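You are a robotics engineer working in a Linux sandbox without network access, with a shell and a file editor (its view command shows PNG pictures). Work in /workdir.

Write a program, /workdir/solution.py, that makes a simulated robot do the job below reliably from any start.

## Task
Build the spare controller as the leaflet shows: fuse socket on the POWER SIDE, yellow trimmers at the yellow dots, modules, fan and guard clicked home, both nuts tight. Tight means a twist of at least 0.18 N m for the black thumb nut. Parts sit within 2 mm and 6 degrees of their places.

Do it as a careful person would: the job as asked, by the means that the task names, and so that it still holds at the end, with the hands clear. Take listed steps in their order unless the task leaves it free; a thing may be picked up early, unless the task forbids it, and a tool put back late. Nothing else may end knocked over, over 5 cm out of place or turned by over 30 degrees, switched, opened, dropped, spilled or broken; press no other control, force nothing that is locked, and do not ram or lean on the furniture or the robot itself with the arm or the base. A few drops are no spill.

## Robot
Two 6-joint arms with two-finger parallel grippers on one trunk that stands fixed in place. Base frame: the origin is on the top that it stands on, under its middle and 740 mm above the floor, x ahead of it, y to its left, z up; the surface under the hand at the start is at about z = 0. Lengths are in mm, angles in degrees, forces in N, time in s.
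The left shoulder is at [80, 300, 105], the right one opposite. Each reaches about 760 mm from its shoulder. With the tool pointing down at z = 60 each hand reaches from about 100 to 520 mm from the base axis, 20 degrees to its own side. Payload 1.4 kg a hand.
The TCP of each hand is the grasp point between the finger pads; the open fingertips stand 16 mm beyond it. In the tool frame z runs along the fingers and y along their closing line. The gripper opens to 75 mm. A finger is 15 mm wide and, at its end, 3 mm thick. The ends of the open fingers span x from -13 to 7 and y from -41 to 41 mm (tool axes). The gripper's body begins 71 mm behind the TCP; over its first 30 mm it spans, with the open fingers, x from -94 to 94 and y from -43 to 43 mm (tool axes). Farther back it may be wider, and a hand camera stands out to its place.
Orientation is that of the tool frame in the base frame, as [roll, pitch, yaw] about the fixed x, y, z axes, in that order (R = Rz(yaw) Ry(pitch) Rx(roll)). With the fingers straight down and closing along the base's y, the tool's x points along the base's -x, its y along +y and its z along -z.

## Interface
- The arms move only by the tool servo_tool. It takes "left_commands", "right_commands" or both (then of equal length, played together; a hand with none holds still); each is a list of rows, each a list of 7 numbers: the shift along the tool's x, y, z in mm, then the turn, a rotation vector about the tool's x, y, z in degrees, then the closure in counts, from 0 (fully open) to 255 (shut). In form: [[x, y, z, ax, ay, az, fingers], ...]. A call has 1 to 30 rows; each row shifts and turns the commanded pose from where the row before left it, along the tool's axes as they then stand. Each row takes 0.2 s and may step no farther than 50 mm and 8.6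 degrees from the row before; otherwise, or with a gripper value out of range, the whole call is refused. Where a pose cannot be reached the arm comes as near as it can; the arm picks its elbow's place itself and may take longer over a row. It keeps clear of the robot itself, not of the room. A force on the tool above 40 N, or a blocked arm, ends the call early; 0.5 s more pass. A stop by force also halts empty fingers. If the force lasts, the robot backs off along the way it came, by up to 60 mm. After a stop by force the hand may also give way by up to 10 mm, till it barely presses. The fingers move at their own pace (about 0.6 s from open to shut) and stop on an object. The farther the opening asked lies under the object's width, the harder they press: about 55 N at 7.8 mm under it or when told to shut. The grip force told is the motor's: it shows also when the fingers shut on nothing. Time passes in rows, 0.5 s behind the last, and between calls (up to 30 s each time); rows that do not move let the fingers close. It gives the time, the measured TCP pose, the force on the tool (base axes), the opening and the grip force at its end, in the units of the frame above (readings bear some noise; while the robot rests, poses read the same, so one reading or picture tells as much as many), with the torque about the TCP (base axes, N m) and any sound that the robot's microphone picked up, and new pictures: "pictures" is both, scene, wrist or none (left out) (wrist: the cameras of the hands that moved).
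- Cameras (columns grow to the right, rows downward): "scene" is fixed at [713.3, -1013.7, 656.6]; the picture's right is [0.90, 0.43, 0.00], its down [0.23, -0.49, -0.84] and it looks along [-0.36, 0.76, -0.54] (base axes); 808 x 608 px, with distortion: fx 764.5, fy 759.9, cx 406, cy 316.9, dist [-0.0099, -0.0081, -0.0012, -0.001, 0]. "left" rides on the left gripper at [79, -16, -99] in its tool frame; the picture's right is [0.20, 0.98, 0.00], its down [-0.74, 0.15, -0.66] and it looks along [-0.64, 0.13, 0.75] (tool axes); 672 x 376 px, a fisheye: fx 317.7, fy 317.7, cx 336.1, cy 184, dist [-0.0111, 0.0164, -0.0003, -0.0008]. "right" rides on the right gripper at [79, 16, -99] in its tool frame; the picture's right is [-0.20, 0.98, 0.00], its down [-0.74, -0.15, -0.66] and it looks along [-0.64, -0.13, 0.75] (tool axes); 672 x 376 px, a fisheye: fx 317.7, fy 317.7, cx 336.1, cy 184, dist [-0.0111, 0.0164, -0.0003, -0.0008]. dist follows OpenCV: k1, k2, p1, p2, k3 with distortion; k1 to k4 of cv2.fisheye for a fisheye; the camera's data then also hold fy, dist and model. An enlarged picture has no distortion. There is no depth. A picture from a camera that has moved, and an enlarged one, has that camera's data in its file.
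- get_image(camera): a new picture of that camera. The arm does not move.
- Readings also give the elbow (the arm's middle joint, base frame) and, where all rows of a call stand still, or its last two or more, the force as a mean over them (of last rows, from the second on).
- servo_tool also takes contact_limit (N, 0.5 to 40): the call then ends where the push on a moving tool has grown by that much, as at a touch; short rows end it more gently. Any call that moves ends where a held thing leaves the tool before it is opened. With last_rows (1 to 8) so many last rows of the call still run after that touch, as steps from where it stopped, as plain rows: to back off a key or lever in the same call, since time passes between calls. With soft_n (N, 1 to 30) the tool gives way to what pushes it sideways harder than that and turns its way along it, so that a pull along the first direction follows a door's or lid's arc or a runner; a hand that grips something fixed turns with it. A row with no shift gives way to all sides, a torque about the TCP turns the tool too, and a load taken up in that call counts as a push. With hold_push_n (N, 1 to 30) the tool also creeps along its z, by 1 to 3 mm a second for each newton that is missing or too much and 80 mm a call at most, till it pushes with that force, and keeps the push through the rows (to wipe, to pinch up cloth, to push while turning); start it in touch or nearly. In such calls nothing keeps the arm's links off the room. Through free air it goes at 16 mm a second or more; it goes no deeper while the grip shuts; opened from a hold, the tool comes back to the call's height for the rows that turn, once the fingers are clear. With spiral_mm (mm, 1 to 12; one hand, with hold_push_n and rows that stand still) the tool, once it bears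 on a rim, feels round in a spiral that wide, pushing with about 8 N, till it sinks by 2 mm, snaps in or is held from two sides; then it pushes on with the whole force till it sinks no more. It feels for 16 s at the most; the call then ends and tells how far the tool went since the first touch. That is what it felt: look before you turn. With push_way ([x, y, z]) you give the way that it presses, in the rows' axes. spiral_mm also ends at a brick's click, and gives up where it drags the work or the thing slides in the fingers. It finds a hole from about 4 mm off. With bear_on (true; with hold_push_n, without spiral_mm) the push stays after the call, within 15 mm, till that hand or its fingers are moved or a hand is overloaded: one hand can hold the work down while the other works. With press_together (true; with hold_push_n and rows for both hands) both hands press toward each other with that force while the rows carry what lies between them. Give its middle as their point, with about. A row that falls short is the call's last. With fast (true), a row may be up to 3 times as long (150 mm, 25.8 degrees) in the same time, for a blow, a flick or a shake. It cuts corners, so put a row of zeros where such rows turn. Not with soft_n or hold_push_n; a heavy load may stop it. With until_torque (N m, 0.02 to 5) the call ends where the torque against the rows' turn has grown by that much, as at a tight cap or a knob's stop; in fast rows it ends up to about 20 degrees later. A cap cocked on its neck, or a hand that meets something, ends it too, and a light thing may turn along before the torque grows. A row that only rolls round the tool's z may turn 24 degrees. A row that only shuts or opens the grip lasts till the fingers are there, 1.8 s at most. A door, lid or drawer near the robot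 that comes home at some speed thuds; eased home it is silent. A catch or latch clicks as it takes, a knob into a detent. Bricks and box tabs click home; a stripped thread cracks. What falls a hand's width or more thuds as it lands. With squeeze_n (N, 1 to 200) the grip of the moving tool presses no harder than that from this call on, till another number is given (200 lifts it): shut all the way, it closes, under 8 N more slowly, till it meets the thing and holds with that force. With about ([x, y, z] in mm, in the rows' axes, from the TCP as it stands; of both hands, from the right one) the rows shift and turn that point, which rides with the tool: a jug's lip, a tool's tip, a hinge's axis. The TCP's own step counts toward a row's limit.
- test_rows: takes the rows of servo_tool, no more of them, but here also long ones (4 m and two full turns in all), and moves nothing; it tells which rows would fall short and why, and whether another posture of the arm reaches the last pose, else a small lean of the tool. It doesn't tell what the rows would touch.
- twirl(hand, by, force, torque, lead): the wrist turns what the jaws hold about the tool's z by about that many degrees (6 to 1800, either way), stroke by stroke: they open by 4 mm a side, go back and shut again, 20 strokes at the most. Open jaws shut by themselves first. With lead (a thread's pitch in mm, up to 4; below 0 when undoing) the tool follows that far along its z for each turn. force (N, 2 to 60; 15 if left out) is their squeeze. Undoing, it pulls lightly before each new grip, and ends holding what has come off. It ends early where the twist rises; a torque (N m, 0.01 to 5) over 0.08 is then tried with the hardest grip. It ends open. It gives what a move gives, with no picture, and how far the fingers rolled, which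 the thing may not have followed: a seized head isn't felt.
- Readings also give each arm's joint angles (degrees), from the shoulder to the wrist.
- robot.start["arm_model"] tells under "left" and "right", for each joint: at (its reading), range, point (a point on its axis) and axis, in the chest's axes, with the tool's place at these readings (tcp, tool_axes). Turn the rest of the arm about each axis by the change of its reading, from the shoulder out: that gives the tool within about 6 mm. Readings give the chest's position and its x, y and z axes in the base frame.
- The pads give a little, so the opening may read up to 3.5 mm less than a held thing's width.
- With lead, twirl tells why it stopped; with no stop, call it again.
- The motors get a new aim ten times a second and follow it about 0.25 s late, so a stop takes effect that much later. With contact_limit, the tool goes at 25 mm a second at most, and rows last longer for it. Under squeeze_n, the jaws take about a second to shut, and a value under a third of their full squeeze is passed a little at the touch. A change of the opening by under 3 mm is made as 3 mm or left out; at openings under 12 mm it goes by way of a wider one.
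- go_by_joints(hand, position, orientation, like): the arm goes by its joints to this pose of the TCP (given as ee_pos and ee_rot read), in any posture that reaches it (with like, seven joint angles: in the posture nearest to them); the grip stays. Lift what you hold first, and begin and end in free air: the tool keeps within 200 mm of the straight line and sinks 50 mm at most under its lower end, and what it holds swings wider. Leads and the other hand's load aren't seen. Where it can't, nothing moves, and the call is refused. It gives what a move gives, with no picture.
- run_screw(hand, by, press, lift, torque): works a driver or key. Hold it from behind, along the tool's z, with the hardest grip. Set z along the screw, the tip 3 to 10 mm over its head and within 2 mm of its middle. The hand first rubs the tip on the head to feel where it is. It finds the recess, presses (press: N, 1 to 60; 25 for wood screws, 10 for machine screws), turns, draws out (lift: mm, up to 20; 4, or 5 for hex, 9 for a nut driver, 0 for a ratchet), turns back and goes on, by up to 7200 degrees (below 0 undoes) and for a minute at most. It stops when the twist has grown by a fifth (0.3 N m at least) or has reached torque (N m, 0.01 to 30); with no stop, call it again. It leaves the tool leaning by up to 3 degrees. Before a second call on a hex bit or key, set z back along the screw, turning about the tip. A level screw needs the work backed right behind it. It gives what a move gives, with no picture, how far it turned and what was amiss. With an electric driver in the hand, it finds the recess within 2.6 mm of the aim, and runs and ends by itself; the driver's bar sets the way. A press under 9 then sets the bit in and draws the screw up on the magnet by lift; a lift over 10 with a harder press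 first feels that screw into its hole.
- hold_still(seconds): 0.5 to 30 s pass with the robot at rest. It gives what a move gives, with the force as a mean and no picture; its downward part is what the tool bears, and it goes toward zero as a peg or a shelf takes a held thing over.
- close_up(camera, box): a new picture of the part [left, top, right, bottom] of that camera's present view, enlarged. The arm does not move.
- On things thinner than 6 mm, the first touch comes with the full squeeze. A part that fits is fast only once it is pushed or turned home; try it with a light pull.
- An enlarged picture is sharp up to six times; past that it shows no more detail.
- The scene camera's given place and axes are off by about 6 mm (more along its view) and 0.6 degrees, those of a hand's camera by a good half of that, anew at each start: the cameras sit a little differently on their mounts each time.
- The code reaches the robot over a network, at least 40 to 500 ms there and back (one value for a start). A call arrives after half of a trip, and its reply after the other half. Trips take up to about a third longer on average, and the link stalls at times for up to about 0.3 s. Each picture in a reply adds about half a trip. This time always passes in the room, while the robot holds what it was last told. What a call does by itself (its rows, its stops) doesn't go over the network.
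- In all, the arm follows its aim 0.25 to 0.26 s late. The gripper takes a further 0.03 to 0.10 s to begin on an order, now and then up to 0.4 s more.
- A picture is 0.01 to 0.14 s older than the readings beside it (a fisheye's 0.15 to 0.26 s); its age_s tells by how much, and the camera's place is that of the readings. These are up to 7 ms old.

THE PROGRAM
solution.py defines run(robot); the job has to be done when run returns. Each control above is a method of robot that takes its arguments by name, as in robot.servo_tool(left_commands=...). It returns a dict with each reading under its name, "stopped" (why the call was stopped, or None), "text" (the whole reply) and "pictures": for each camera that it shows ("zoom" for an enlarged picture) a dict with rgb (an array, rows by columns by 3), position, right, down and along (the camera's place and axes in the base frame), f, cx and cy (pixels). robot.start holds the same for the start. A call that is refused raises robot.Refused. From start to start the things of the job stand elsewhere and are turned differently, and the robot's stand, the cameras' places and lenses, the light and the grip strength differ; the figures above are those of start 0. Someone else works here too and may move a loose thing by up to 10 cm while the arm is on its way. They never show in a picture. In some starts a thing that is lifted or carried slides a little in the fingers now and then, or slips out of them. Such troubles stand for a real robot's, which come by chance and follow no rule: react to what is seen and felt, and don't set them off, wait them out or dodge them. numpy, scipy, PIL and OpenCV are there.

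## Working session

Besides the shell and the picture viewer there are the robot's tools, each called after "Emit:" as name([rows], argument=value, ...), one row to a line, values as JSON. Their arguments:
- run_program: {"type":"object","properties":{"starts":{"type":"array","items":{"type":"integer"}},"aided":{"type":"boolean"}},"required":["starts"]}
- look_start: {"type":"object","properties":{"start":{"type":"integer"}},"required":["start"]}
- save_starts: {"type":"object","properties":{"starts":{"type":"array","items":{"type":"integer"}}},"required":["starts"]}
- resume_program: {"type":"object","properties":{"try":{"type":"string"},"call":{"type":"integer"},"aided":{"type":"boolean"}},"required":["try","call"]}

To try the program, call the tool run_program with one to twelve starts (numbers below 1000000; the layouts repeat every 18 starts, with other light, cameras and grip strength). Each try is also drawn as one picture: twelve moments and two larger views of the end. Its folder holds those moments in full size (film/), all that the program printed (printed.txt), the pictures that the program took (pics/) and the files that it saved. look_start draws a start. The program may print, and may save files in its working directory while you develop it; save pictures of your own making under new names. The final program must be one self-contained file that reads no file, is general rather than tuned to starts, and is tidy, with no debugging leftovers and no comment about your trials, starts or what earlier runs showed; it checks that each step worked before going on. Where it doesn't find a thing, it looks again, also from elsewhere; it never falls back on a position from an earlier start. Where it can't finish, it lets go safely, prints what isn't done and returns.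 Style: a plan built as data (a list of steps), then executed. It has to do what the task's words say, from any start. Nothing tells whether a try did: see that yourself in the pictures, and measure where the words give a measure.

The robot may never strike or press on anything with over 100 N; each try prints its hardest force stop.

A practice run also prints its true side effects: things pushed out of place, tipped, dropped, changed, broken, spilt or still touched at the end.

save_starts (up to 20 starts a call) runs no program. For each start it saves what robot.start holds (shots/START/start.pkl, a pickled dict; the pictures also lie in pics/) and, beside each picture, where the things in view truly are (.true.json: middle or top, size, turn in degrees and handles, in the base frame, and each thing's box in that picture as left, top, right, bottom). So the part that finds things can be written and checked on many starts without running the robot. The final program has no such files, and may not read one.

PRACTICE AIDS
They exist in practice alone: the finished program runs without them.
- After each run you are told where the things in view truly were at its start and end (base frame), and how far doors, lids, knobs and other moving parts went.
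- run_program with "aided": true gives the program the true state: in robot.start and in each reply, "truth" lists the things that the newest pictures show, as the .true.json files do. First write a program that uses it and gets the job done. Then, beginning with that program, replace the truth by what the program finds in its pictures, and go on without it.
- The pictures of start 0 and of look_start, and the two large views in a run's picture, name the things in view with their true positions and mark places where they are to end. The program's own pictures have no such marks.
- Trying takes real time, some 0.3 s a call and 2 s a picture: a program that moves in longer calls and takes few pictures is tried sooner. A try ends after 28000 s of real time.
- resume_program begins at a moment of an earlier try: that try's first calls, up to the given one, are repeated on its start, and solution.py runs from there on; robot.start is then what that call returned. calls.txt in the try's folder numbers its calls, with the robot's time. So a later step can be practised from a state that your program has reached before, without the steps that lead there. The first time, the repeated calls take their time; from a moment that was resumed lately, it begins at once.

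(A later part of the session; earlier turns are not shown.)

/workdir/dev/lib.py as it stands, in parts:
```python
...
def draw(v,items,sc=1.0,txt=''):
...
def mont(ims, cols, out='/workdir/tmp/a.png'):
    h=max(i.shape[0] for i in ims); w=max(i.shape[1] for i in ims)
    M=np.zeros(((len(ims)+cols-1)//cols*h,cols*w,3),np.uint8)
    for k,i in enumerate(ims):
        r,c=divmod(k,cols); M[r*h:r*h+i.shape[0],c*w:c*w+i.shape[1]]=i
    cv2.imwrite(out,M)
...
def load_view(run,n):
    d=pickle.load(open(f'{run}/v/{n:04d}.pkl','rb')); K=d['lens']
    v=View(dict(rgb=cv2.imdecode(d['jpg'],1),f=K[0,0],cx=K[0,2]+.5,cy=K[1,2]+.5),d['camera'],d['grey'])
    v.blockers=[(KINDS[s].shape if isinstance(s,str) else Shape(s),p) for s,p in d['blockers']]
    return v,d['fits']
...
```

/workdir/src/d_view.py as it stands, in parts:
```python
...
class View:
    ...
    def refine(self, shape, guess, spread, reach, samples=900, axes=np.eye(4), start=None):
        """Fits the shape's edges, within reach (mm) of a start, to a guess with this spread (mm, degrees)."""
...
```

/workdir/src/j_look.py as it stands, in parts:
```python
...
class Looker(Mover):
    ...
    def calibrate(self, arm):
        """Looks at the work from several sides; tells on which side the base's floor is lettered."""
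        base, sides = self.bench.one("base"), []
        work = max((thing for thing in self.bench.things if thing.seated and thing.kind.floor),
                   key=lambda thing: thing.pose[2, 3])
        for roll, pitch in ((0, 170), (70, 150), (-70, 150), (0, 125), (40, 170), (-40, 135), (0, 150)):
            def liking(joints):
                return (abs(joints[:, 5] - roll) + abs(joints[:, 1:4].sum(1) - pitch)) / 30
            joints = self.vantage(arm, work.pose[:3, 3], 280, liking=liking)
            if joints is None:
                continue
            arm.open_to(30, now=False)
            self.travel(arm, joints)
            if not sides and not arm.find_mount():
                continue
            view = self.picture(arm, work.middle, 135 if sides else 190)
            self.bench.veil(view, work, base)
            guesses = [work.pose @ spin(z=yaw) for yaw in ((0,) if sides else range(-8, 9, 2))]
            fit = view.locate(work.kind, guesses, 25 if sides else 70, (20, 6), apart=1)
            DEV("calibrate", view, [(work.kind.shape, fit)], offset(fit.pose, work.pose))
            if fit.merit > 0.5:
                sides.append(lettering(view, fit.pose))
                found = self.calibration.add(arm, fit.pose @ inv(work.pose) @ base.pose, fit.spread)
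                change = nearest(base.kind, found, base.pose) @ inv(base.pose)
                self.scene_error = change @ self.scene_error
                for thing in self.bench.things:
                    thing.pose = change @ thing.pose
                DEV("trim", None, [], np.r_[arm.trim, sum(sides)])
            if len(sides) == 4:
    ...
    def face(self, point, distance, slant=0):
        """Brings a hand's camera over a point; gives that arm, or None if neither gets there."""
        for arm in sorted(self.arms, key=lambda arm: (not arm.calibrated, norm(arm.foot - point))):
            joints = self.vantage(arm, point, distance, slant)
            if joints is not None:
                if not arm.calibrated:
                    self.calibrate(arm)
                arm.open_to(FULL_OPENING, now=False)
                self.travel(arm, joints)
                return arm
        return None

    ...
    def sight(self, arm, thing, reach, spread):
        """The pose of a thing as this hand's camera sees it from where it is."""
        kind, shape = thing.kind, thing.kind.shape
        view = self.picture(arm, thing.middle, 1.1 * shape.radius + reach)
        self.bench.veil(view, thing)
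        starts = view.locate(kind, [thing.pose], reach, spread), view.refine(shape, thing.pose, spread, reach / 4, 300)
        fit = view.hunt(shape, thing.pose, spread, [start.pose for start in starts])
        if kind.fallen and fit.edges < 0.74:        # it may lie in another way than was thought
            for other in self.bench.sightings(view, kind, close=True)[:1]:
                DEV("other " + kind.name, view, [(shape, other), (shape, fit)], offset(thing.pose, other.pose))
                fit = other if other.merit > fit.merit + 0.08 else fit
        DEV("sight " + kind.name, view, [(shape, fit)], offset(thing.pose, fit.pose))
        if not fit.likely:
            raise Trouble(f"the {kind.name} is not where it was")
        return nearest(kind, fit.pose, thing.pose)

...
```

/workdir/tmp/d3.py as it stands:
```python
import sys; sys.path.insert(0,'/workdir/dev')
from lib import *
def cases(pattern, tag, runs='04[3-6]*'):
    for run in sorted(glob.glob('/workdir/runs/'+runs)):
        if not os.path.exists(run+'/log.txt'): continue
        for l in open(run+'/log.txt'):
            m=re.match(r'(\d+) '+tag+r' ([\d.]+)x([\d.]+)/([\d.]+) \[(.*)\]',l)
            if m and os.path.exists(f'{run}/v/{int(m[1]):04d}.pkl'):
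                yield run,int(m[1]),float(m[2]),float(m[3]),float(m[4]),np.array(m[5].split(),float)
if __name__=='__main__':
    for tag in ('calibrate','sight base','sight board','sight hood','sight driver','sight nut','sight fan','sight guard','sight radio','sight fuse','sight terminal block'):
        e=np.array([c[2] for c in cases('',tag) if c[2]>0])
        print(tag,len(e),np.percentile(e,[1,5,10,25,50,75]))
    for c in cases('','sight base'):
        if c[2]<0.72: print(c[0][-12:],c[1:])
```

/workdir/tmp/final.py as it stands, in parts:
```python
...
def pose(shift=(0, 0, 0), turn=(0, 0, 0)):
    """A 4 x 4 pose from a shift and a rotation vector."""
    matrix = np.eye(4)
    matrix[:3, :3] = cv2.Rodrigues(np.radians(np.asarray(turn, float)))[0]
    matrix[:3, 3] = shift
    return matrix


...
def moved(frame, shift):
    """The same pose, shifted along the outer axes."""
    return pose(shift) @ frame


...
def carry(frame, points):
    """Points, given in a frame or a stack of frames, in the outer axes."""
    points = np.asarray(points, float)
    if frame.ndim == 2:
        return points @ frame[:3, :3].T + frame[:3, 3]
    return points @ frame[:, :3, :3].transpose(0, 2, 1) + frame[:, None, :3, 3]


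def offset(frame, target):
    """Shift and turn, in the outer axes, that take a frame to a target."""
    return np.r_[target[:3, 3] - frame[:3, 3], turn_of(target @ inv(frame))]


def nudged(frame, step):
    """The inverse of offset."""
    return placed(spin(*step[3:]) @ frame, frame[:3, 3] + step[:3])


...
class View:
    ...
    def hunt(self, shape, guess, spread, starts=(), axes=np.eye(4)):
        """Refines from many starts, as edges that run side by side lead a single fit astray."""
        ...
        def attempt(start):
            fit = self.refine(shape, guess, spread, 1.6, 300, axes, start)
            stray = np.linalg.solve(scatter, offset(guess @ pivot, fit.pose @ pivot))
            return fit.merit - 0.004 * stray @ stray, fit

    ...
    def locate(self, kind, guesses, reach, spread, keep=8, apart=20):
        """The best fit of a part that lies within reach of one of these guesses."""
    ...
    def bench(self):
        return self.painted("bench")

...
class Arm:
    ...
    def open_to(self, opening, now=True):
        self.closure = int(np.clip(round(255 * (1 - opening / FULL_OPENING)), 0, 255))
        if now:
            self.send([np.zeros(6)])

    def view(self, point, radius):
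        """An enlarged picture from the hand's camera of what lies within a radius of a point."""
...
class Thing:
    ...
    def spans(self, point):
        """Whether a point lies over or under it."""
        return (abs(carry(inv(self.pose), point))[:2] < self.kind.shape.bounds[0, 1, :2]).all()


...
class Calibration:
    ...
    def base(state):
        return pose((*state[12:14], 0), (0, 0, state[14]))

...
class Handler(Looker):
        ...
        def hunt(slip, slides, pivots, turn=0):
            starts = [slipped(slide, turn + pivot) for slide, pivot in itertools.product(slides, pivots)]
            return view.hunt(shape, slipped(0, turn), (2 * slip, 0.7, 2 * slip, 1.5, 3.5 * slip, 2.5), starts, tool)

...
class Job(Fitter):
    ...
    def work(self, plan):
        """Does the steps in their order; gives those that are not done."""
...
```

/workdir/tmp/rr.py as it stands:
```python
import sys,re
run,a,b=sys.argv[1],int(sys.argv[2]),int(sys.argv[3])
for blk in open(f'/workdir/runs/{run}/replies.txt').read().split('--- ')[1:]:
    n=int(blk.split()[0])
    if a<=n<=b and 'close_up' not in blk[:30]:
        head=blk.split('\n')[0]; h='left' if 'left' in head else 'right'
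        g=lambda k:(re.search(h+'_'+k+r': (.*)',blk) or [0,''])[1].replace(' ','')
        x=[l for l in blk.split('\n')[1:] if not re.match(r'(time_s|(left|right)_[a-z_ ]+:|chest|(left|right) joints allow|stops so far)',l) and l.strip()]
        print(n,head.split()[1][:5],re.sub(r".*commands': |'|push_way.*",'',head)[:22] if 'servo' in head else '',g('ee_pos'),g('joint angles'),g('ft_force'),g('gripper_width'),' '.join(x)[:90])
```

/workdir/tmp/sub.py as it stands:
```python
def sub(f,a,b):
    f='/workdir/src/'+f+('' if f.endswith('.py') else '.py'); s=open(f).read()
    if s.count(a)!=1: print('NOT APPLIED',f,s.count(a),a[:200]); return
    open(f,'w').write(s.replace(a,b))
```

```bash
cd /workdir; cp -r src tmp/src_046; cd tmp; cat > e1.py <<'E'
from sub import sub
sub('d_view','''        best = max(map(attempt, [guess, *starts]), key=lambda each: each[0])
        for width in np.linspace(1.2, 0.4, 36):
            if best[1].edges < (0.92 if width > 0.9 else 0.85):
                start = nudged(best[1].pose @ pivot, scatter @ random.normal(size=6) * width) @ inv(pivot)
                best = max(best, attempt(start), key=lambda each: each[0])
''','''        best = max(map(attempt, [guess, *starts]), key=lambda each: each[0])
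        for number, width in enumerate(np.linspace(1.2, 0.4, 48)):
            if best[1].edges < (0.92 if width > 0.9 else 0.85 if number < 36 else 0.75):
                start = nudged(best[1].pose @ pivot, scatter @ random.normal(size=6) * width) @ inv(pivot)
                if number % 2:      # one corner stays where it is in the picture
                    corner = random.choice(shape.corners)
                    old, new = carry(best[1].pose, corner) - self.eye, carry(start, corner) - self.eye
                    start = moved(start, old * norm(new) / norm(old) - new)
                best = max(best, attempt(start), key=lambda each: each[0])
''')
E
python e1.py; cd ..; cat > tmp/d4.py <<'E'
import sys; sys.path.insert(0,'/workdir/tmp')
from d3 import *
for run,n,e,p,s,d in cases('','calibrate'):
    if not 0<e<0.8: continue
    v,fits=load_view(run,n); name,T=fits[0]; shape=KINDS[name].shape
    exp=nudged(T,d)
    t=time.process_time()
    f=v.hunt(shape,exp,(12,3),[T])
    g=v.hunt(shape,T,(12,3),[exp])
    print(run[-12:],n,name,e,f'{f.edges:.2f} {g.edges:.2f}',offset(T,f.pose),f'{time.process_time()-t:.1f}')
E
python tmp/d4.py
```

```text
/043_start34 19 base 0.77 0.76 0.76 [-0.06 -0.02  0.03 -0.03 -0.1  -0.04] 1.5
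/043_start35 19 base 0.77 0.78 0.78 [-0.02 -0.01  0.   -0.   -0.09 -0.02] 1.1
/043_start39 20 base 0.74 0.73 0.75 [ 0.09  0.07 -0.19  0.13 -0.28  0.03] 1.4
/043_start39 130 board 0.76 0.75 0.75 [ 0.01  0.01 -0.02 -0.    0.01  0.  ] 2.9
/043_start41 29 base 0.79 0.80 0.80 [-0.    0.   -0.01 -0.03 -0.02 -0.  ] 1.0
/043_start41 51 base 0.75 0.75 0.66 [ 1.74  0.79 -1.75  0.44  1.66  0.29] 3.3
/043_start41 60 base 0.79 0.79 0.79 [ 0.01  0.07 -0.03  0.01 -0.06 -0.  ] 2.4
/043_start44 19 base 0.78 0.79 0.79 [-0.17 -0.13  0.18 -0.05  0.17  0.02] 1.1
/043_start46 416 board 0.45 0.53 0.48 [-16.34 -38.7    7.57  -1.39   1.38   1.64] 3.4
/043_start46 420 board 0.68 0.72 0.70 [-0.25 -0.13  0.14 -0.1   0.58  0.26] 3.6
/043_start46 423 board 0.43 0.73 0.63 [  0.64 -14.98   1.4    2.08  -0.24  -0.61] 3.6
/043_start46 429 board 0.79 0.78 0.78 [-0.02 -0.04  0.05 -0.01 -0.02 -0.  ] 2.7
/044_start59 23 base 0.72 0.72 0.73 [-0.15  0.07  0.49  0.03  0.76 -0.03] 1.6
/044_start59 29 base 0.78 0.79 0.78 [-0.01  0.01  0.01  0.02 -0.01  0.02] 1.2
/044_start59 51 base 0.74 0.75 0.74 [-0.14 -0.2   0.41 -0.26  0.27 -0.02] 2.5
/044_start59 60 base 0.68 0.76 0.76 [-2.07 -1.97  3.08 -0.52 -0.61 -0.17] 2.8
/044_start60 20 base 0.67 0.67 0.67 [ 0.04 -0.   -0.12 -0.07 -0.04  0.03] 1.9
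/044_start66 20 base 0.77 0.75 0.76 [ 0.03 -0.01 -0.08  0.11 -0.26  0.04] 1.5
/044_start66 702 board 0.7 0.69 0.69 [ 0.27  0.39 -0.42 -0.05 -0.41 -0.06] 4.1
/044_start66 706 board 0.72 0.72 0.72 [ 0.4   0.33 -0.59  0.2  -0.54  0.09] 3.3
/044_start66 710 board 0.65 0.62 0.64 [-0.45  2.7  -0.89 -1.   -0.67  0.27] 3.9
/044_start66 714 board 0.73 0.71 0.74 [ 0.44  1.01 -0.68  0.19 -0.62  0.08] 3.1
/044_start66 718 board 0.73 0.73 0.72 [ 0.3   1.01 -0.84  0.18 -0.66  0.02] 4.1
/044_start66 724 board 0.79 0.77 0.77 [-0.   -0.03  0.04  0.01 -0.04  0.  ] 3.2
/044_start67 19 base 0.79 0.79 0.79 [-0.04 -0.04  0.02 -0.02 -0.02 -0.02] 1.5
/045_start75 112 board 0.79 0.77 0.77 [-0.03 -0.04  0.06 -0.02  0.02 -0.01] 2.9
/045_start76 23 base 0.77 0.77 0.77 [-0.06 -0.05  0.06  0.09  0.06  0.05] 1.4
/045_start78 20 base 0.74 0.77 0.76 [-0.06 -0.03  0.11 -0.04  0.12  0.01] 1.7
/045_start80 19 base 0.56 0.56 0.55 [-0.1  -0.14  0.3  -0.14  0.17 -0.  ] 1.8
/045_start80 78 base 0.46 0.48 0.59 [-14.68   6.54  -2.79   0.54   0.8   -2.09] 3.4
/045_start82 582 board 0.43 0.56 0.52 [-11.99 -33.09  11.92  -2.89   3.02   1.76] 4.0
/045_start82 586 board 0.69 0.70 0.69 [-0.02 -0.18  0.16 -0.06  0.05  0.01] 4.0
/045_start82 595 board 0.79 0.80 0.80 [-0.02 -0.02  0.02  0.   -0.01  0.  ] 3.2
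/045_start84 23 base 0.63 0.62 0.62 [ 0.01  0.01 -0.03  0.   -0.03  0.  ] 1.4
/046_start90 19 base 0.78 0.77 0.78 [-0.04 -0.03  0.07 -0.07  0.06  0.04] 1.4
/046_start90 101 base 0.77 0.80 0.79 [ 0.01 -0.01 -0.01  0.   -0.03  0.  ] 2.7
/046_start91 19 base 0.6 0.50 0.62 [-0.28 -0.25 -2.15 -3.    2.91  0.03] 1.6
/046_start92 19 base 0.65 0.55 0.63 [-1.32 -1.73  5.14 -3.01  2.47 -0.06] 1.7
/046_start92 28 base 0.54 0.46 0.54 [-0.61 -0.56 -0.95 -3.35  3.37  0.06] 1.9
/046_start94 23 base 0.76 0.77 0.77 [-0.02 -0.    0.02  0.03  0.01  0.03] 1.4
/046_start94 460 board 0.78 0.77 0.77 [ 0.03  0.08 -0.05 -0.   -0.01  0.01] 3.1
/046_start94 466 board 0.78 0.76 0.76 [ 0.07  0.17 -0.16  0.02  0.    0.02] 3.1
/046_start95 29 base 0.78 0.79 0.79 [ 0.    0.   -0.01  0.01 -0.02  0.03] 1.4
/046_start95 51 base 0.76 0.77 0.77 [-0.1  -0.14  0.29 -0.21  0.28 -0.03] 2.7
/046_start95 60 base 0.67 0.82 0.83 [-2.22 -2.11  3.26 -0.43 -0.6  -0.15] 2.1
/046_start96 20 base 0.69 0.71 0.68 [-0.14 -0.2   0.28 -0.09  0.24  0.03] 1.8
```

```bash
cd /workdir; cp tmp/src_046/d_view.py src/d_view.py; cd tmp; cat > e1.py <<'E'
from sub import sub
sub('d_view','''    def agreement(self, shape, frame):''','''    def mend(self, shape, fit, spread):
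        """Tries other distances and leans about one corner at a time, as a poor fit is often right in part."""
        random = np.random.default_rng(0)
        for _ in range(120):
            if 0 < fit.edges < 0.78:
                corner = carry(fit.pose, random.choice(shape.corners))
                shift = (corner - self.eye) * random.normal(0, 0.04)
                start = pose(corner + shift, random.normal(0, 2, 3)) @ pose(-corner) @ fit.pose
                fit = max(fit, self.refine(shape, start, spread, 3, 300), key=lambda each: each.merit)
        return self.refine(shape, fit.pose, spread, 0.5)

    def agreement(self, shape, frame):''')
E
python e1.py; cd ..; cat > tmp/d4.py <<'E'
import sys; sys.path.insert(0,'/workdir/tmp')
from d3 import *
ims=[]
for run,n,e,p,s,d in cases('','calibrate'):
    if not 0<e<0.76: continue
    v,fits=load_view(run,n); name,T=fits[0]; shape=KINDS[name].shape
    exp=nudged(T,d)
    t=time.process_time()
    f=v.mend(shape,v.refine(shape,T,(20,6),0.5),(20,6))
    print(run[-12:],n,name,e,f'{f.edges:.2f}x{f.paints:.2f}',offset(T,f.pose),f'{time.process_time()-t:.1f}')
    if f.edges<0.72: ims.append(draw(v,[(shape,f.pose,(0,255,255))],0.7,f'{run[-12:]} {n} {f.edges:.2f}'))
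mont(ims,3)
E
python tmp/d4.py
```

```text
/043_start39 20 base 0.74 0.74x0.92 [-0.08 -0.03  0.16 -0.04  0.06 -0.01] 3.0
/043_start41 51 base 0.75 0.73x0.95 [ 1.85  1.02 -2.06  0.69  1.26  0.3 ] 5.3
/043_start46 416 board 0.45 0.48x0.55 [ -6.11 -11.76   0.11 -11.49  -1.69   2.37] 5.3
/043_start46 420 board 0.68 0.73x0.68 [-0.19  0.12 -0.17  0.02  0.59  0.38] 6.0
/043_start46 423 board 0.43 0.81x0.72 [  0.73 -15.77   1.82   2.29  -0.13  -0.71] 0.9
/044_start59 23 base 0.72 0.70x0.97 [-0.58  1.44  1.71 -0.52  1.6  -0.23] 1.8
/044_start59 51 base 0.74 0.75x0.95 [ 0.03  0.21 -0.19  0.12 -0.02 -0.01] 5.2
/044_start59 60 base 0.68 0.76x0.97 [-2.07 -1.97  3.08 -0.51 -0.61 -0.17] 1.2
/044_start60 20 base 0.67 0.75x0.90 [-3.4  -0.81  3.43 -1.57 -1.5  -0.42] 1.4
/044_start66 702 board 0.7 0.69x0.55 [-0.06 -0.06  0.02 -0.05 -0.04 -0.04] 5.6
/044_start66 706 board 0.72 0.71x0.56 [-0.02 -0.    0.02 -0.02 -0.03  0.01] 5.5
/044_start66 710 board 0.65 0.61x0.62 [-0.33  2.13 -0.61 -0.87 -0.63  0.28] 5.4
/044_start66 714 board 0.73 0.73x0.56 [-0.02 -0.03  0.05  0.01 -0.02  0.01] 1.8
/044_start66 718 board 0.73 0.71x0.59 [ 0.03  0.11 -0.12  0.03 -0.04  0.01] 5.5
/045_start78 20 base 0.74 0.76x0.90 [-0.03 -0.01  0.07 -0.02  0.04 -0.01] 2.9
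/045_start80 19 base 0.56 0.84x0.94 [-2.34 -2.62  1.49  2.89 -2.99  0.05] 0.1
/045_start80 78 base 0.46 0.88x0.96 [-19.49  11.67   9.53  -0.93  -0.25  -0.41] 0.4
/045_start82 582 board 0.43 0.48x0.54 [11.42 22.43 -2.81 -6.76  4.06  1.26] 4.9
/045_start82 586 board 0.69 0.71x0.65 [ 0.01  0.41 -0.41  0.1   0.16  0.09] 5.2
/045_start84 23 base 0.63 0.61x0.97 [ 0.    0.   -0.01  0.01 -0.01  0.01] 1.4
/046_start91 19 base 0.6 0.80x0.93 [-4.36 -4.98  9.93 -1.4   1.38  0.13] 0.1
/046_start92 19 base 0.65 0.81x0.96 [-4.5  -5.22 10.65 -1.71  1.72  0.09] 0.2
/046_start92 28 base 0.54 0.83x0.97 [-6.32 -7.09 14.8  -2.88  3.05  0.09] 0.2
/046_start95 60 base 0.67 0.83x0.97 [-2.22 -2.11  3.26 -0.43 -0.59 -0.16] 0.3
/046_start96 20 base 0.69 0.75x0.93 [-0.67 -0.13  2.05  0.98  2.    0.44] 3.0
```

View /workdir/tmp/a.png

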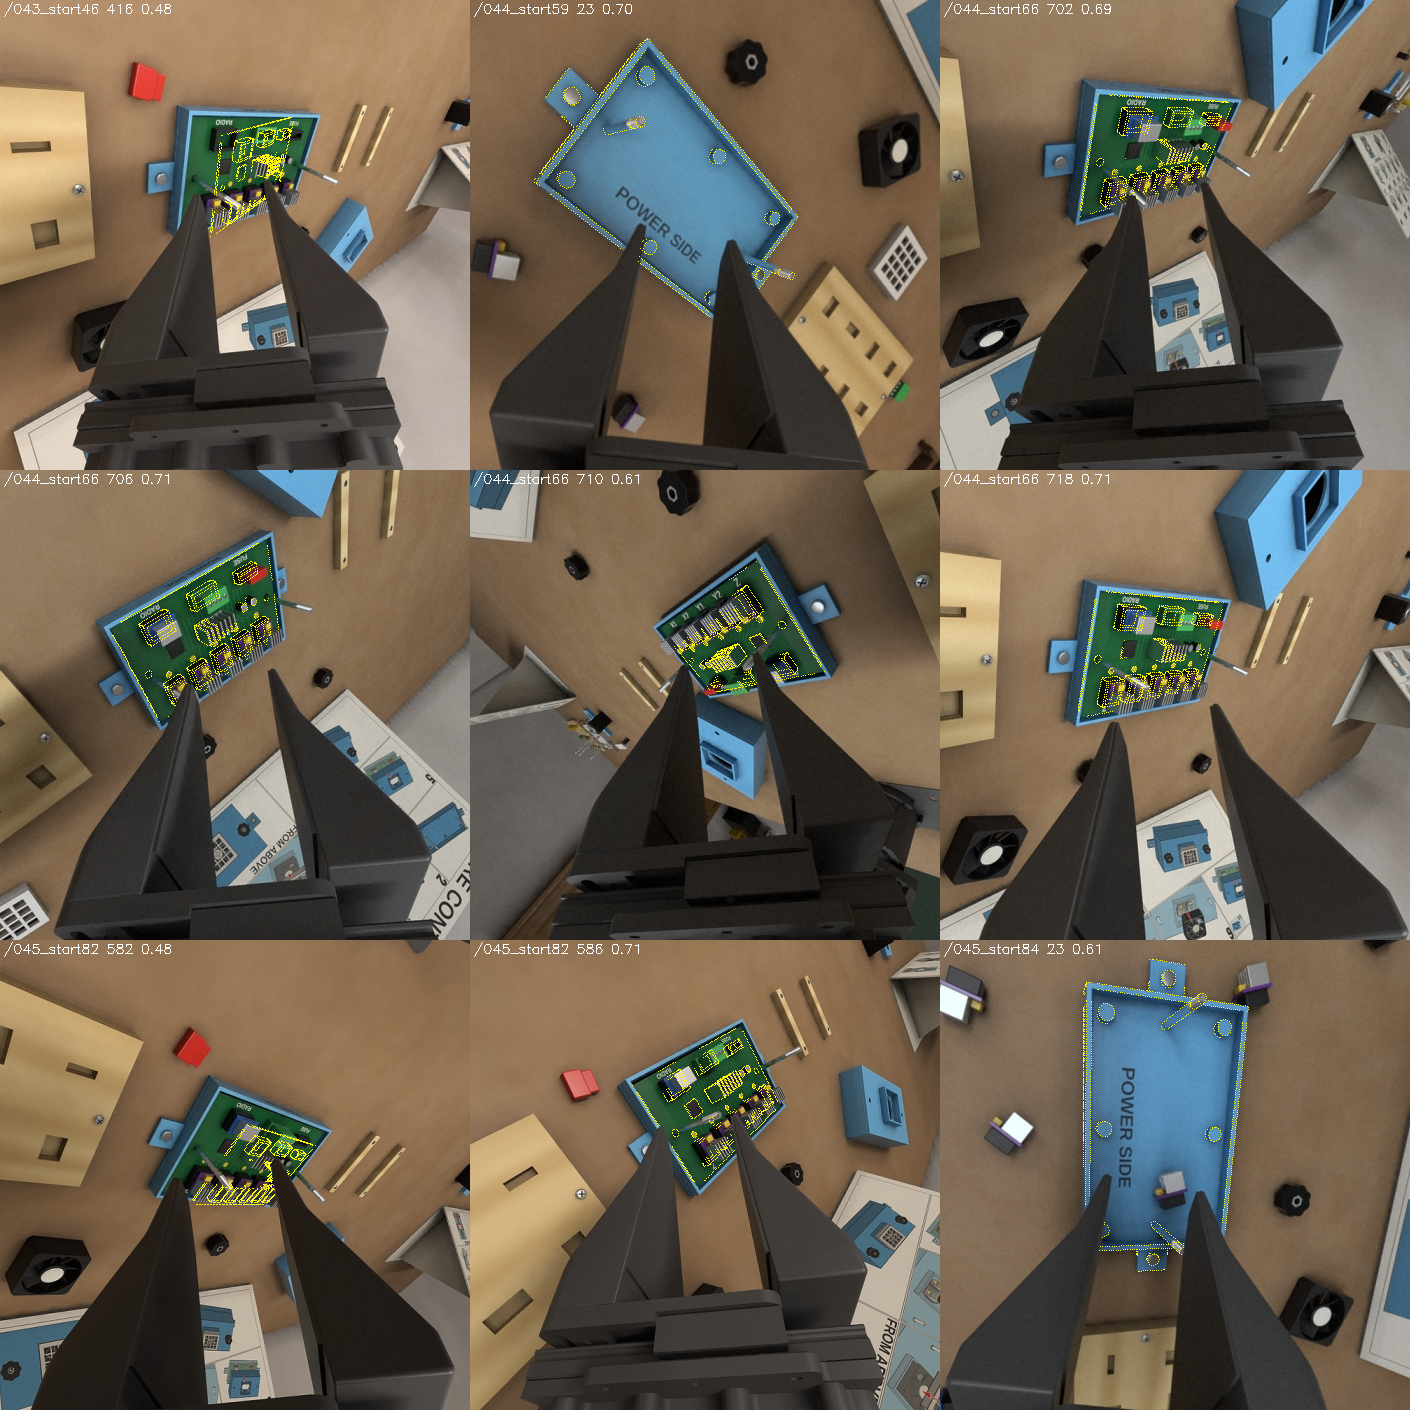

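```bash
cd /workdir/tmp; cat > e2.py <<'E'
from sub import sub
sub('j_look','''            fit = view.locate(work.kind, guesses, 25 if sides else 70, (20, 6), apart=1)
''','''            fit = view.locate(work.kind, guesses, 25 if sides else 70, (20, 6), apart=1)
            fit = view.mend(work.kind.shape, fit, (20, 6))
''')
sub('j_look','''        work = max((thing for thing in self.bench.things if thing.seated and thing.kind.floor),
                   key=lambda thing: thing.pose[2, 3])''','''        work = max((thing for thing in self.bench.things if thing.kind.floor and base.spans(thing.middle)
                    and (thing.seated or thing.error < 2)), key=lambda thing: thing.pose[2, 3])''')
sub('j_look','''            if joints is not None:
                if not arm.calibrated:
                    self.calibrate(arm)
                arm.open_to(FULL_OPENING, now=False)
''','''            if joints is not None and not arm.calibrated:
                with suppress(Trouble):
                    self.calibrate(arm)
            if joints is not None and arm.calibrated:
                arm.open_to(FULL_OPENING, now=False)
''')
sub('j_look','''        if kind.fallen and fit.edges < 0.74:''','''        if shape.radius > 45 and fit.edges < 0.68:
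            mended = view.mend(shape, fit, (8, 2.5))
            DEV("mend " + kind.name, view, [(shape, mended), (shape, fit)], offset(thing.pose, mended.pose))
            fit = mended if mended.merit > fit.merit + 0.08 else fit
        if kind.fallen and fit.edges < 0.74:''')
sub('d_view','''        return self.refine(shape, fit.pose, spread, 0.5)

    def agreement''','''        return self.refine(shape, fit.pose, spread, 0.5) if fit.edges else fit

    def agreement''')
E
python e2.py; cd ..; grep -v -E ' lag |spot ' runs/046_start90/log.txt | sed -n '/^9[0-9] /,/^13[0-9] /p' | cut -c1-250 | head -50; python tmp/rr.py 046_start90 117 123; grep -E 'TROUBLE|STOPPED' runs/046_start96/log.txt | cut -c1-330
```

```text
94 mount 0.86x0.98/0.14 [-3.19 -1.26  0.44 -0.26 -0.12  0.08]
95 calibrate 0.80x0.97/0.92 [-17.17  -3.28  -6.63  -1.33   2.59   2.34]
95 trim  [-0.61  0.19  0.49 -0.3   2.06 -3.07  0.1 ]
98 calibrate 0.86x0.97/0.93 [-1.17 -0.98 -1.81 -0.14 -0.31  0.08]
98 trim  [-0.68  0.33  0.53 -0.61  2.04 -2.92  0.28]
101 calibrate 0.77x0.97/0.95 [ 0.34  1.15  1.63  0.09 -0.38 -0.07]
101 trim  [-0.6   0.42  0.33 -0.66  2.14 -2.41  0.49]
104 calibrate 0.82x0.97/0.96 [ 0.2  -0.84  1.08 -0.15 -0.18  0.06]
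104 trim  [-0.57  0.36  0.44 -0.79  2.2  -2.27  0.67]
107 survey  [ 176.8 -201.7   18.3]
107 route board right  [   1.8    8.    30.    15.1  178.1 -205.    10.4]
114 sight board 0.94x0.77/0.96 [-1.52  3.32  1.18  0.38  0.38  0.27]
116 at grip  [ 0.17  0.9   0.33  0.42 -0.18  0.07 15.53 -0.27]
117 shut  [29.3 30.   0.1  1.   0.5  0.3 -0.2 -0.1]
119 hold board 0.87x0.77/0.86 [ 0.5 -0.7  0.3  0.5  0.   0.2 29.3]
119 CHECKPOINT board held  [wall 470 cpu 97 mem 299] t=310
121    >  servo_tool heard: thud | stopped in row 6 (right hand): the held thing left the tool; the commanded pose is now the measured one STOPPED stopped in row 6 (right hand): the held thing left the tool; the commanded pose is now the measured one
121 TROUBLE board  the right arm was stopped: stopped in row 6 (right hand): the held thing left the tool; the commanded pose is now the measured one @ persist>fit>offer>enter>travel>go
128 survey  [ 367.9 -187.4   14.6]
131 survey  [ 367.9 -187.4   14.6]
117 servo 1} [188.6,-197.8,23.6] [36.2,-21.1,0.0,143.8,59.6,73.5,-104.1] [0.0,-0.4,3.5] 29.3 
118 servo 6} [186.7,-198.0,58.0] [36.5,-23.9,0.0,137.4,68.8,73.4,-104.1] [-1.8,-1.4,-8.6] 29.3 
120 servo 27} [296.4,-207.5,343.9] [19.8,-12.1,0.0,66.7,85.4,81.4,-24.1] [-0.6,-0.2,0.4] 29.1 
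121 servo 11} [363.8,-181.3,241.5] [20.1,8.5,0.0,67.8,84.1,81.2,-24.7] [-0.5,-1.4,-1.2] 0.0 heard: thud stopped in row 6 (right hand): the held thing left the tool; the commanded pos
122 servo 1} [363.8,-181.3,241.6] [20.1,8.5,0.0,67.8,84.2,81.2,-24.7] [0.1,0.2,0.2] 0.0 
123 servo 1} [363.8,-181.3,241.6] [20.1,8.5,0.0,67.8,84.2,81.2,-24.7] [-0.8,0.1,0.3] 12.9 
79    >  servo_tool stopped in row 5 (left hand): the force on the tool changed by as much as was asked; the commanded pose now lies on the row's line, as far along as the tool got STOPPED stopped in row 5 (left hand): the force on the tool changed by as much as was asked; the commanded pose now lies on the row's line, as far al
102    >  servo_tool stopped in row 12 (left hand): the force on the tool changed by as much as was asked; the commanded pose now lies on the row's line, as far along as the tool got STOPPED stopped in row 12 (left hand): the force on the tool changed by as much as was asked; the commanded pose now lies on the row's line, as far
145 TROUBLE driver 2  the fingers missed the driver @ persist>fit>fetch>take>pick
167    >  servo_tool stopped in row 11 (left hand): the force on the tool changed by as much as was asked; the commanded pose now lies on the row's line, as far along as the tool got STOPPED stopped in row 11 (left hand): the force on the tool changed by as much as was asked; the commanded pose now lies on the row's line, as far
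265    >  servo_tool stopped in row 11 (left hand): the force on the tool changed by as much as was asked; the commanded pose now lies on the row's line, as far along as the tool got STOPPED stopped in row 11 (left hand): the force on the tool changed by as much as was asked; the commanded pose now lies on the row's line, as far
281    >  servo_tool stopped in row 1 (left hand): the force on the tool passed its limit at 40 N (the readings are from after the stop); the commanded pose is now the measured one STOPPED stopped in row 1 (left hand): the force on the tool passed its limit at 40 N (the readings are from after the stop); the commanded pose is no
318    >  servo_tool stopped in row 4 (left hand): the force on the tool changed by as much as was asked; the commanded pose now lies on the row's line, as far along as the tool got STOPPED stopped in row 4 (left hand): the force on the tool changed by as much as was asked; the commanded pose now lies on the row's line, as far a
413    >  servo_tool stopped in row 1 (left hand): the force on the tool passed its limit at 40 N (the readings are from after the stop); the commanded pose is now the measured one STOPPED stopped in row 1 (left hand): the force on the tool passed its limit at 40 N (the readings are from after the stop); the commanded pose is no
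426    >  servo_tool the left tool went since the first touch: [-0.7, -0.1, -4.3] | heard: snap | stopped in row 8 (left hand): it sank and bears again, or is held from two sides; the commanded pose is now the measured one STOPPED stopped in row 8 (left hand): it sank and bears again, or is held from two sides; the commanded pos
448    >  servo_tool stopped in row 12 (left hand): the force on the tool changed by as much as was asked; the commanded pose now lies on the row's line, as far along as the tool got STOPPED stopped in row 12 (left hand): the force on the tool changed by as much as was asked; the commanded pose now lies on the row's line, as far
470    >  servo_tool stopped in row 13 (left hand): the force on the tool changed by as much as was asked; the commanded pose now lies on the row's line, as far along as the tool got STOPPED stopped in row 13 (left hand): the force on the tool changed by as much as was asked; the commanded pose now lies on the row's line, as far
492    >  servo_tool stopped in row 12 (left hand): the force on the tool changed by as much as was asked; the commanded pose now lies on the row's line, as far along as the tool got STOPPED stopped in row 12 (left hand): the force on the tool changed by as much as was asked; the commanded pose now lies on the row's line, as far
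513    >  servo_tool stopped in row 11 (left hand): the force on the tool changed by as much as was asked; the commanded pose now lies on the row's line, as far along as the tool got STOPPED stopped in row 11 (left hand): the force on the tool changed by as much as was asked; the commanded pose now lies on the row's line, as far
534    >  servo_tool stopped in row 14 (left hand): the force on the tool changed by as much as was asked; the commanded pose now lies on the row's line, as far along as the tool got STOPPED stopped in row 14 (left hand): the force on the tool changed by as much as was asked; the commanded pose now lies on the row's line, as far
552    >  servo_tool stopped in row 12 (left hand): the force on the tool changed by as much as was asked; the commanded pose now lies on the row's line, as far along as the tool got STOPPED stopped in row 12 (left hand): the force on the tool changed by as much as was asked; the commanded pose now lies on the row's line, as far
613 TROUBLE fuse  the left arm was stopped: out of reach @ persist>fit>fetch>take>drag>go
634    >  servo_tool stopped in row 11 (left hand): the force on the tool changed by as much as was asked; the commanded pose now lies on the row's line, as far along as the tool got STOPPED stopped in row 11 (left hand): the force on the tool changed by as much as was asked; the commanded pose now lies on the row's line, as far
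719    >  servo_tool stopped in row 10 (left hand): the force on the tool changed by as much as was asked; the commanded pose now lies on the row's line, as far along as the tool got STOPPED stopped in row 10 (left hand): the force on the tool changed by as much as was asked; the commanded pose now lies on the row's line, as far
858    >  servo_tool stopped in row 4 (left hand): the force on the tool changed by as much as was asked; the commanded pose now lies on the row's line, as far along as the tool got STOPPED stopped in row 4 (left hand): the force on the tool changed by as much as was asked; the commanded pose now lies on the row's line, as far a
939    >  servo_tool stopped in row 20 (left hand): the torque grew by the amount asked; the commanded pose is now the measured one STOPPED stopped in row 20 (left hand): the torque grew by the amount asked; the commanded pose is now the measured one
1020    >  servo_tool stopped in row 5 (left hand): the force on the tool changed by as much as was asked; the commanded pose now lies on the row's line, as far along as the tool got STOPPED stopped in row 5 (left hand): the force on the tool changed by as much as was asked; the commanded pose now lies on the row's line, as far 
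1106    >  servo_tool stopped in row 24 (left hand): the torque grew by the amount asked; the commanded pose is now the measured one STOPPED stopped in row 24 (left hand): the torque grew by the amount asked; the commanded pose is now the measured one
```

```bash
cd /workdir; cat src/e_arm.py | sed -n 1,281p
```

```text
# ---------------------------------------------------------------- arms

# Joints: turn, shoulder, elbow, wrist pitch, wrist side, roll; the axis of each and the link before it.
AXES = (2, 1, 1, 1, 0, 2)
LINKS = ((0, 0, 0), (20, 0, 105), (0, 0, 264), (-60, 0, 245), (0, 0, 74), (0, 0, 0))
TOOL = pose((44, 0, 166.3))
# The left arm's ranges. Turned farther inward it would meet the pole; stretched farther, it sways.
LOWEST, HIGHEST = np.array([-91, -86, 36, -86, -86, -117.0]), np.array([140, 116, 172, 87, 86, 117.0])
ENDS = np.array([180, 180, 180, 87, 87, 118])
SAG = np.array([0, 0.15, 0.08, 0, 0, 0])
FRICTION = np.array([0.17, 0.65, 0.38, 0.22, 0.27, 0.25])
FULL_OPENING = 75.0
FOLDED, PARKED = np.array([0, -20, 60, 85, 0, 0.0]), np.array([135, 0, 55, 85, 0, 0.0])
FINGER_TIP = np.array([0.55, 0, 16])
# Sections of a finger: z, then its span in x and, from the opening outward, in y.
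FINGER = ((16, -4.7, 5.8, 0.06, 2.8), (-11, -31.8, 6.1, 0.6, 7.4), (-26, -50, 6.6, 1.6, 13.2),
          (-46, -93, 7.2, 2.9, 23), (-66, -93, 8, 3, 31))
# Balls that fill the left hand: middle and radius.
HAND_BALLS = np.array([(10, 34, 0, 0), (10, -34, 0, 0), (-13, 25, -65, 26), (-13, -25, -65, 26), (-80, 26, -70, 23),
                       (-80, -26, -70, 23), (-33, 0, -106, 45), (70, -17, -119, 20)])


def turning(axis, angles):
    """A stack of turns about one of the three axes."""
    frames = np.tile(np.eye(4), np.shape(angles) + (1, 1))
    i, j = (axis + 1) % 3, (axis + 2) % 3
    frames[..., i, i] = frames[..., j, j] = np.cos(np.radians(angles))
    frames[..., j, i] = np.sin(np.radians(angles))
    frames[..., i, j] = -frames[..., j, i]
    return frames


def fingers(opening):
    solids = []
    for side in both(1):
        rings = [box((x0, x1), sorted((side * (opening / 2 + y0), side * (opening / 2 + y1))), (z, z), "black").top
                 for z, x0, x1, y0, y1 in FINGER]
        solids += [Solid(foot, top, "black") for top, foot in zip(rings, rings[1:])]
    return solids


def hand_body(side):
    """Plate, motor and camera, in the tool frame."""
    camera = box(span(11.5), span(15, -16 * side), span(11.5), "other")
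    return [box((-94, 8), span(43), (-85, -58), "other"), box((-92, -72), span(15), (-102, -80), "other"),
            rod(-44, 0, 33, (-200, -80), "other", 8), box((-15, 85), span(12, -8 * side), (-118, -103), "other"),
            shifted(pose((89, 0, -101), (0, 45, 0)), camera)]


ARM_LINKS = [Shape(solids) for solids in (
    [rod(0, 0, 48, (0, 140), "other", 8)], [box(span(40), span(42), (-40, 300), "other")],
    [box((-92, 40), span(44), (-40, 70), "other"), box((-92, -28), span(34), (0, 280), "other")],
    [box((-48, 40), span(44), (-40, 110), "other")], [box(span(42), span(38), (-36, 60), "other")])]
STAND = Shape([
    rod(0, 0, 54, (0, 45), "other"), rod(0, 0, 42, (0, 140), "other", 8),
    shifted(pose((0, 0, 90), (0, -18, 0)), rod(0, 0, 28, (0, 480), "other", 8)),
    rod(-143, 0, 26, (530, 645), "other", 8), rod(-140, 0, 62, (640, 720), "other", 8),
    *[box(span(37, 60), span(101, y), (0, 3), "other") for y in both(300)]])


class Trouble(Exception):
    """An action did not go as planned."""


class Link:
    """Passes calls on to the robot, and notes whether it hears a part click home."""

    def __init__(self, robot):
        self.robot, self.start, self.clicked = robot, robot.start, False

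    def __getattr__(self, control):
        def call(**arguments):
            try:
                reply = getattr(self.robot, control)(**arguments)
            except self.robot.Refused as refusal:
                raise Trouble(f"{control} was refused: {refusal}") from refusal
            self.clicked |= bool(re.search("heard:.*(snap|click)", reply["text"]))
            return reply
        return call


class Arm:
    """One arm. Its joints and poses are the true ones, as far as its trim is known."""

    def __init__(self, robot, name):
        self.robot, self.name, self.side = robot, name, 1 if name == "left" else -1
        self.foot = np.array([60.0, 300.0 * self.side, 0.0])
        self.reply, self.lens = robot.start, robot.start["pictures"][name]
        self.trim = np.zeros(6)
        self.mount = self.given_mount = inv(self.read_pose) @ camera_pose(self.lens)
        self.grey = grey_tone(self.lens["rgb"])
        self.parked = PARKED * (self.side, 1, 1, 1, 1, 1)
        self.command, self.closure, self.calibrated = None, 0, False
        self.held, self.hold = None, None       # the thing in the hand, and its pose in the tool frame

    def frames(self, joints):
        """The frames of the six links and the tool, for joints or a stack of them."""
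        frames = [pose(self.foot)]
        for axis, link, angles in zip(AXES, LINKS, np.moveaxis(joints, -1, 0)):
            frames.append(frames[-1] @ pose(link) @ turning(axis, angles))
        return frames[1:] + [frames[-1] @ TOOL]

    def tool_at(self, joints):
        return self.frames(joints)[-1]

    def solve(self, tools):
        """The joints for a tool pose or a stack of them; not numbers where the arm is too short."""
        wrist = (tools @ inv(TOOL))[..., :3, 3] - self.foot - 105 * UP
        turn = np.degrees(np.arctan2(wrist[..., 1], wrist[..., 0]))
        tools = turning(2, -turn) @ tools
        side = -np.degrees(np.arcsin(np.clip(tools[..., 1, 2], -1, 1)))
        pitch = np.arctan2(tools[..., 0, 2], tools[..., 2, 2]) % (2 * np.pi)
        out = norm(wrist[..., :2], axis=-1) - 20 - 74 * np.sin(pitch)
        up = wrist[..., 2] - 74 * np.cos(pitch)
        upper, fore = 264, np.hypot(60, 245)
        cosine = (out ** 2 + up ** 2 - upper ** 2 - fore ** 2) / (2 * upper * fore)
        bend = np.arccos(np.where(abs(cosine) < 0.985, cosine, np.nan))
        shoulder = np.degrees(np.arctan2(out, up) - np.arctan2(fore * np.sin(bend), upper + fore * cosine))
        elbow, pitch = np.degrees(bend + np.arctan2(60, 245)), np.degrees(pitch)
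        rolled = turning(0, -side) @ turning(1, -pitch) @ tools
        roll = np.degrees(np.arctan2(rolled[..., 1, 0], rolled[..., 0, 0]))
        return np.stack([turn, shoulder, elbow, pitch - shoulder - elbow, side, roll], -1)

    def elbowroom(self, joints):
        """For a stack of joints: how far the hand keeps from the arm's foot, upper arm and axis."""
        frames = self.frames(joints)
        middles = HAND_BALLS[:, :3] * (1, self.side, 1)
        foot = norm(np.maximum(abs(carry(frames[-1], middles) - self.foot) - (42, 116, 76), 0), axis=2)
        upper = norm(np.minimum(carry(inv(frames[1]) @ frames[-1], middles) - (14.5, 0, 0), (1e3, 1e3, 0)), axis=2)
        return np.minimum((np.minimum(foot, upper - 35) - HAND_BALLS[:, 3]).min(1) - 4,
                          (inv(frames[0]) @ frames[4])[:, 0, 3] - 50)

    def leeway(self, joints):
        """How far the nearest joint is from its end, or the hand from the arm itself; below 0 if out of reach."""
        stack = np.atleast_2d(joints - self.trim)
        mirrored = stack * (self.side, 1, 1, 1, 1, 1)
        leeway = np.nan_to_num(np.minimum(mirrored - LOWEST, HIGHEST - mirrored).min(1), nan=-99)
        folded = (leeway > 0) & (stack[:, 2] > 95)
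        if folded.any():
            leeway[folded] = np.minimum(leeway[folded], self.elbowroom(stack[folded]) / 2)
        return leeway.reshape(joints.shape[:-1])

    def bodies(self, joints):
        """The shapes that make up the arm, with their poses."""
        frames = self.frames(joints)
        return [*zip(ARM_LINKS, frames), (Shape(hand_body(self.side) + fingers(self.opening)), frames[-1])]

    def above(self, tool, height):
        """Joints so far above a tool pose."""
        return self.rise(self.solve(tool), height)[-1]

    def rise(self, joints, height):
        """Joints on a way up from these: straight up where the arm can, else by the shoulder or the elbow."""
        path, steps = [joints], int(np.ceil(height / 8))
        for _ in range(steps):
            last, frames = path[-1], self.frames(path[-1])
            options = [self.solve(moved(frames[-1], height / steps * UP))]
            for joint in (1, 2):
                lever = carry(inv(frames[0]), frames[-1][:3, 3])[0] - carry(inv(frames[0]), frames[joint][:3, 3])[0]
                options.append(last - np.eye(6)[joint] * np.degrees(height / steps / max(lever, 70)))
            least = min(1, self.leeway(last)) - 1e-6
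            able = (each for each in options if self.leeway(each) > least and abs(each - last).max() < 7)
            path.append(next(able, last))
        return path

    def read(self, name):
        return self.reply[f"{self.name}_{name}"]

    @property
    def read_pose(self):
        frame = pose(self.read("ee_pos"))
        frame[:3, :3] = Rotation.from_euler("xyz", self.read("ee_rot"), degrees=True).as_matrix()
        return frame

    @property
    def read_joints(self):
        return self.solve(self.read_pose)

    @property
    def joints(self):
        return self.read_joints + self.trim

    @property
    def tool(self):
        return self.tool_at(self.joints)

    @property
    def opening(self):
        return self.read("gripper_width")

    def rolled(self, tool):
        """How far the hand has turned on from a tool pose, about its z."""
        roll = self.joints[5] - self.solve(tool)[5]
        return roll + heading((inv(tool @ spin(z=roll)) @ self.tool)[:3, 0])

    def relax(self):
        """Sets the command to where the arm is, which ends any push."""
        self.command = self.read_joints
        with suppress(Trouble):
            self.reply = self.robot.go_by_joints(hand=self.name, position=self.read("ee_pos"),
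                                                 orientation=self.read("ee_rot"), like=self.read("joint angles"))

    def send(self, steps, **options):
        rows = [[*map(float, step), self.closure] for step in steps]
        self.reply = self.robot.servo_tool(**{f"{self.name}_commands": rows}, **options)
        ended = bool(self.reply["stopped"]) or "out of reach" in self.reply["text"]
        if ended or "hold_push_n" in options:
            self.command = None
        return not ended

    def lead(self, command, way):
        """What to add to a command, so that joints that go this way overcome their friction."""
        lag = np.clip(command - self.read_joints + SAG, -1.3 * FRICTION, 1.3 * FRICTION)
        moving = np.sign(way) * np.maximum(np.sign(way) * lag, 0.85 * FRICTION)
        share = np.clip(abs(way) / 0.08 - 0.5, 0, 1)
        return share * moving + (1 - share) * lag - SAG

    def follow(self, path, stride=45.0, **options):
        """Goes through these joints by rows no longer than the stride; False if the call ended early."""
        if not np.isfinite(path).all():
            raise Trouble(f"the {self.name} arm is too short")
        if self.command is None:
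            self.relax()
        path = [self.read_joints] + [joints - self.trim for joints in path]
        commands = [joints + self.lead(self.command, joints - last) for last, joints in zip(path, path[1:])]
        rows = []
        for command in np.clip(commands, -ENDS, ENDS):
            for count in itertools.count(1):
                tools = self.tool_at(np.linspace(self.command, command, count + 1))
                steps = np.array([np.r_[step[:3, 3], turn_of(step)] for step in inv(tools[:-1]) @ tools[1:]])
                if norm(steps[:, :3], axis=1).max() <= stride and norm(steps[:, 3:], axis=1).max() <= 8.4:
                    break
            rows += list(steps)
            self.command = command
        return all(self.send(rows[first:first + 30], **options) for first in range(0, len(rows), 30))

    def settle(self, joints, within=0.5, tries=3):
        """Creeps up on these joints until the tool is within so many mm of where they put it."""
        for _ in range(tries):
            miss = offset(self.tool, self.tool_at(joints))
            if norm(miss[:3]) < within and norm(miss[3:]) < within:
                return
            if not self.follow([joints], stride=max(norm(miss[:3]) / 2, 3)):
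                raise Trouble("the hand met something")

    def bear_down(self, force, **options):
        self.send(np.zeros((8, 6)), hold_push_n=force, push_way=(-UP @ self.tool[:3, :3]).tolist(), **options)

    def open_to(self, opening, now=True):
        self.closure = int(np.clip(round(255 * (1 - opening / FULL_OPENING)), 0, 255))
        if now:
            self.send([np.zeros(6)])

    def view(self, point, radius):
        """An enlarged picture from the hand's camera of what lies within a radius of a point."""
        seen = carry(inv(self.tool @ self.mount), point)
        angle = np.arctan2(norm(seen[:2]), seen[2])
        bent = angle * np.polyval([*self.lens["dist"][::-1], 1], angle ** 2)
        middle = (self.lens["cx"], self.lens["cy"]) + self.lens["f"] * bent * seen[:2] / (norm(seen[:2]) + 1e-9)
        size = np.array(self.lens["rgb"].shape[1::-1])
        half = np.clip(self.lens["f"] * np.arctan(radius / norm(seen)), 45, (250, size[1] / 2)).astype(int)
        middle = np.clip(middle, half, size - half).astype(int)
        frame = np.r_[middle - half, middle + half].tolist()
        picture = self.robot.close_up(camera=self.name, box=frame)["pictures"]["zoom"]
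        camera = self.tool @ self.mount @ inv(self.read_pose @ self.given_mount) @ camera_pose(picture)
        return View(picture, camera, exposed(picture["rgb"], self.grey))

    def find_mount(self):
        """Corrects the place of the hand's camera by where it sees the fingertips."""
        view, tool = self.view(self.tool[:3, 3], 60), self.tool
        view.size[1] = min(view.size[1], view.project(carry(tool, [(6, 45, -30), (6, -45, -30)]))[:, 1].min())
        shape = Shape(fingers(self.opening))
        starts = [tool @ pose(shift) for shift in np.r_[np.zeros((1, 3)), 4 * np.eye(3), -4 * np.eye(3)]]
        first = max((view.refine(shape, start, (4, 0.3), 5, 300) for start in starts), key=lambda fit: fit.score)
        fit = view.refine(shape, placed(tool, first.pose[:3, 3]), (2.5, 0.3), 1.5)
        DEV("mount", view, [(shape, fit)], offset(np.eye(4), inv(tool) @ fit.pose))
        if fit.score > 0.4:
            self.mount = inv(fit.pose) @ tool @ self.mount
        return fit.score > 0.4
```

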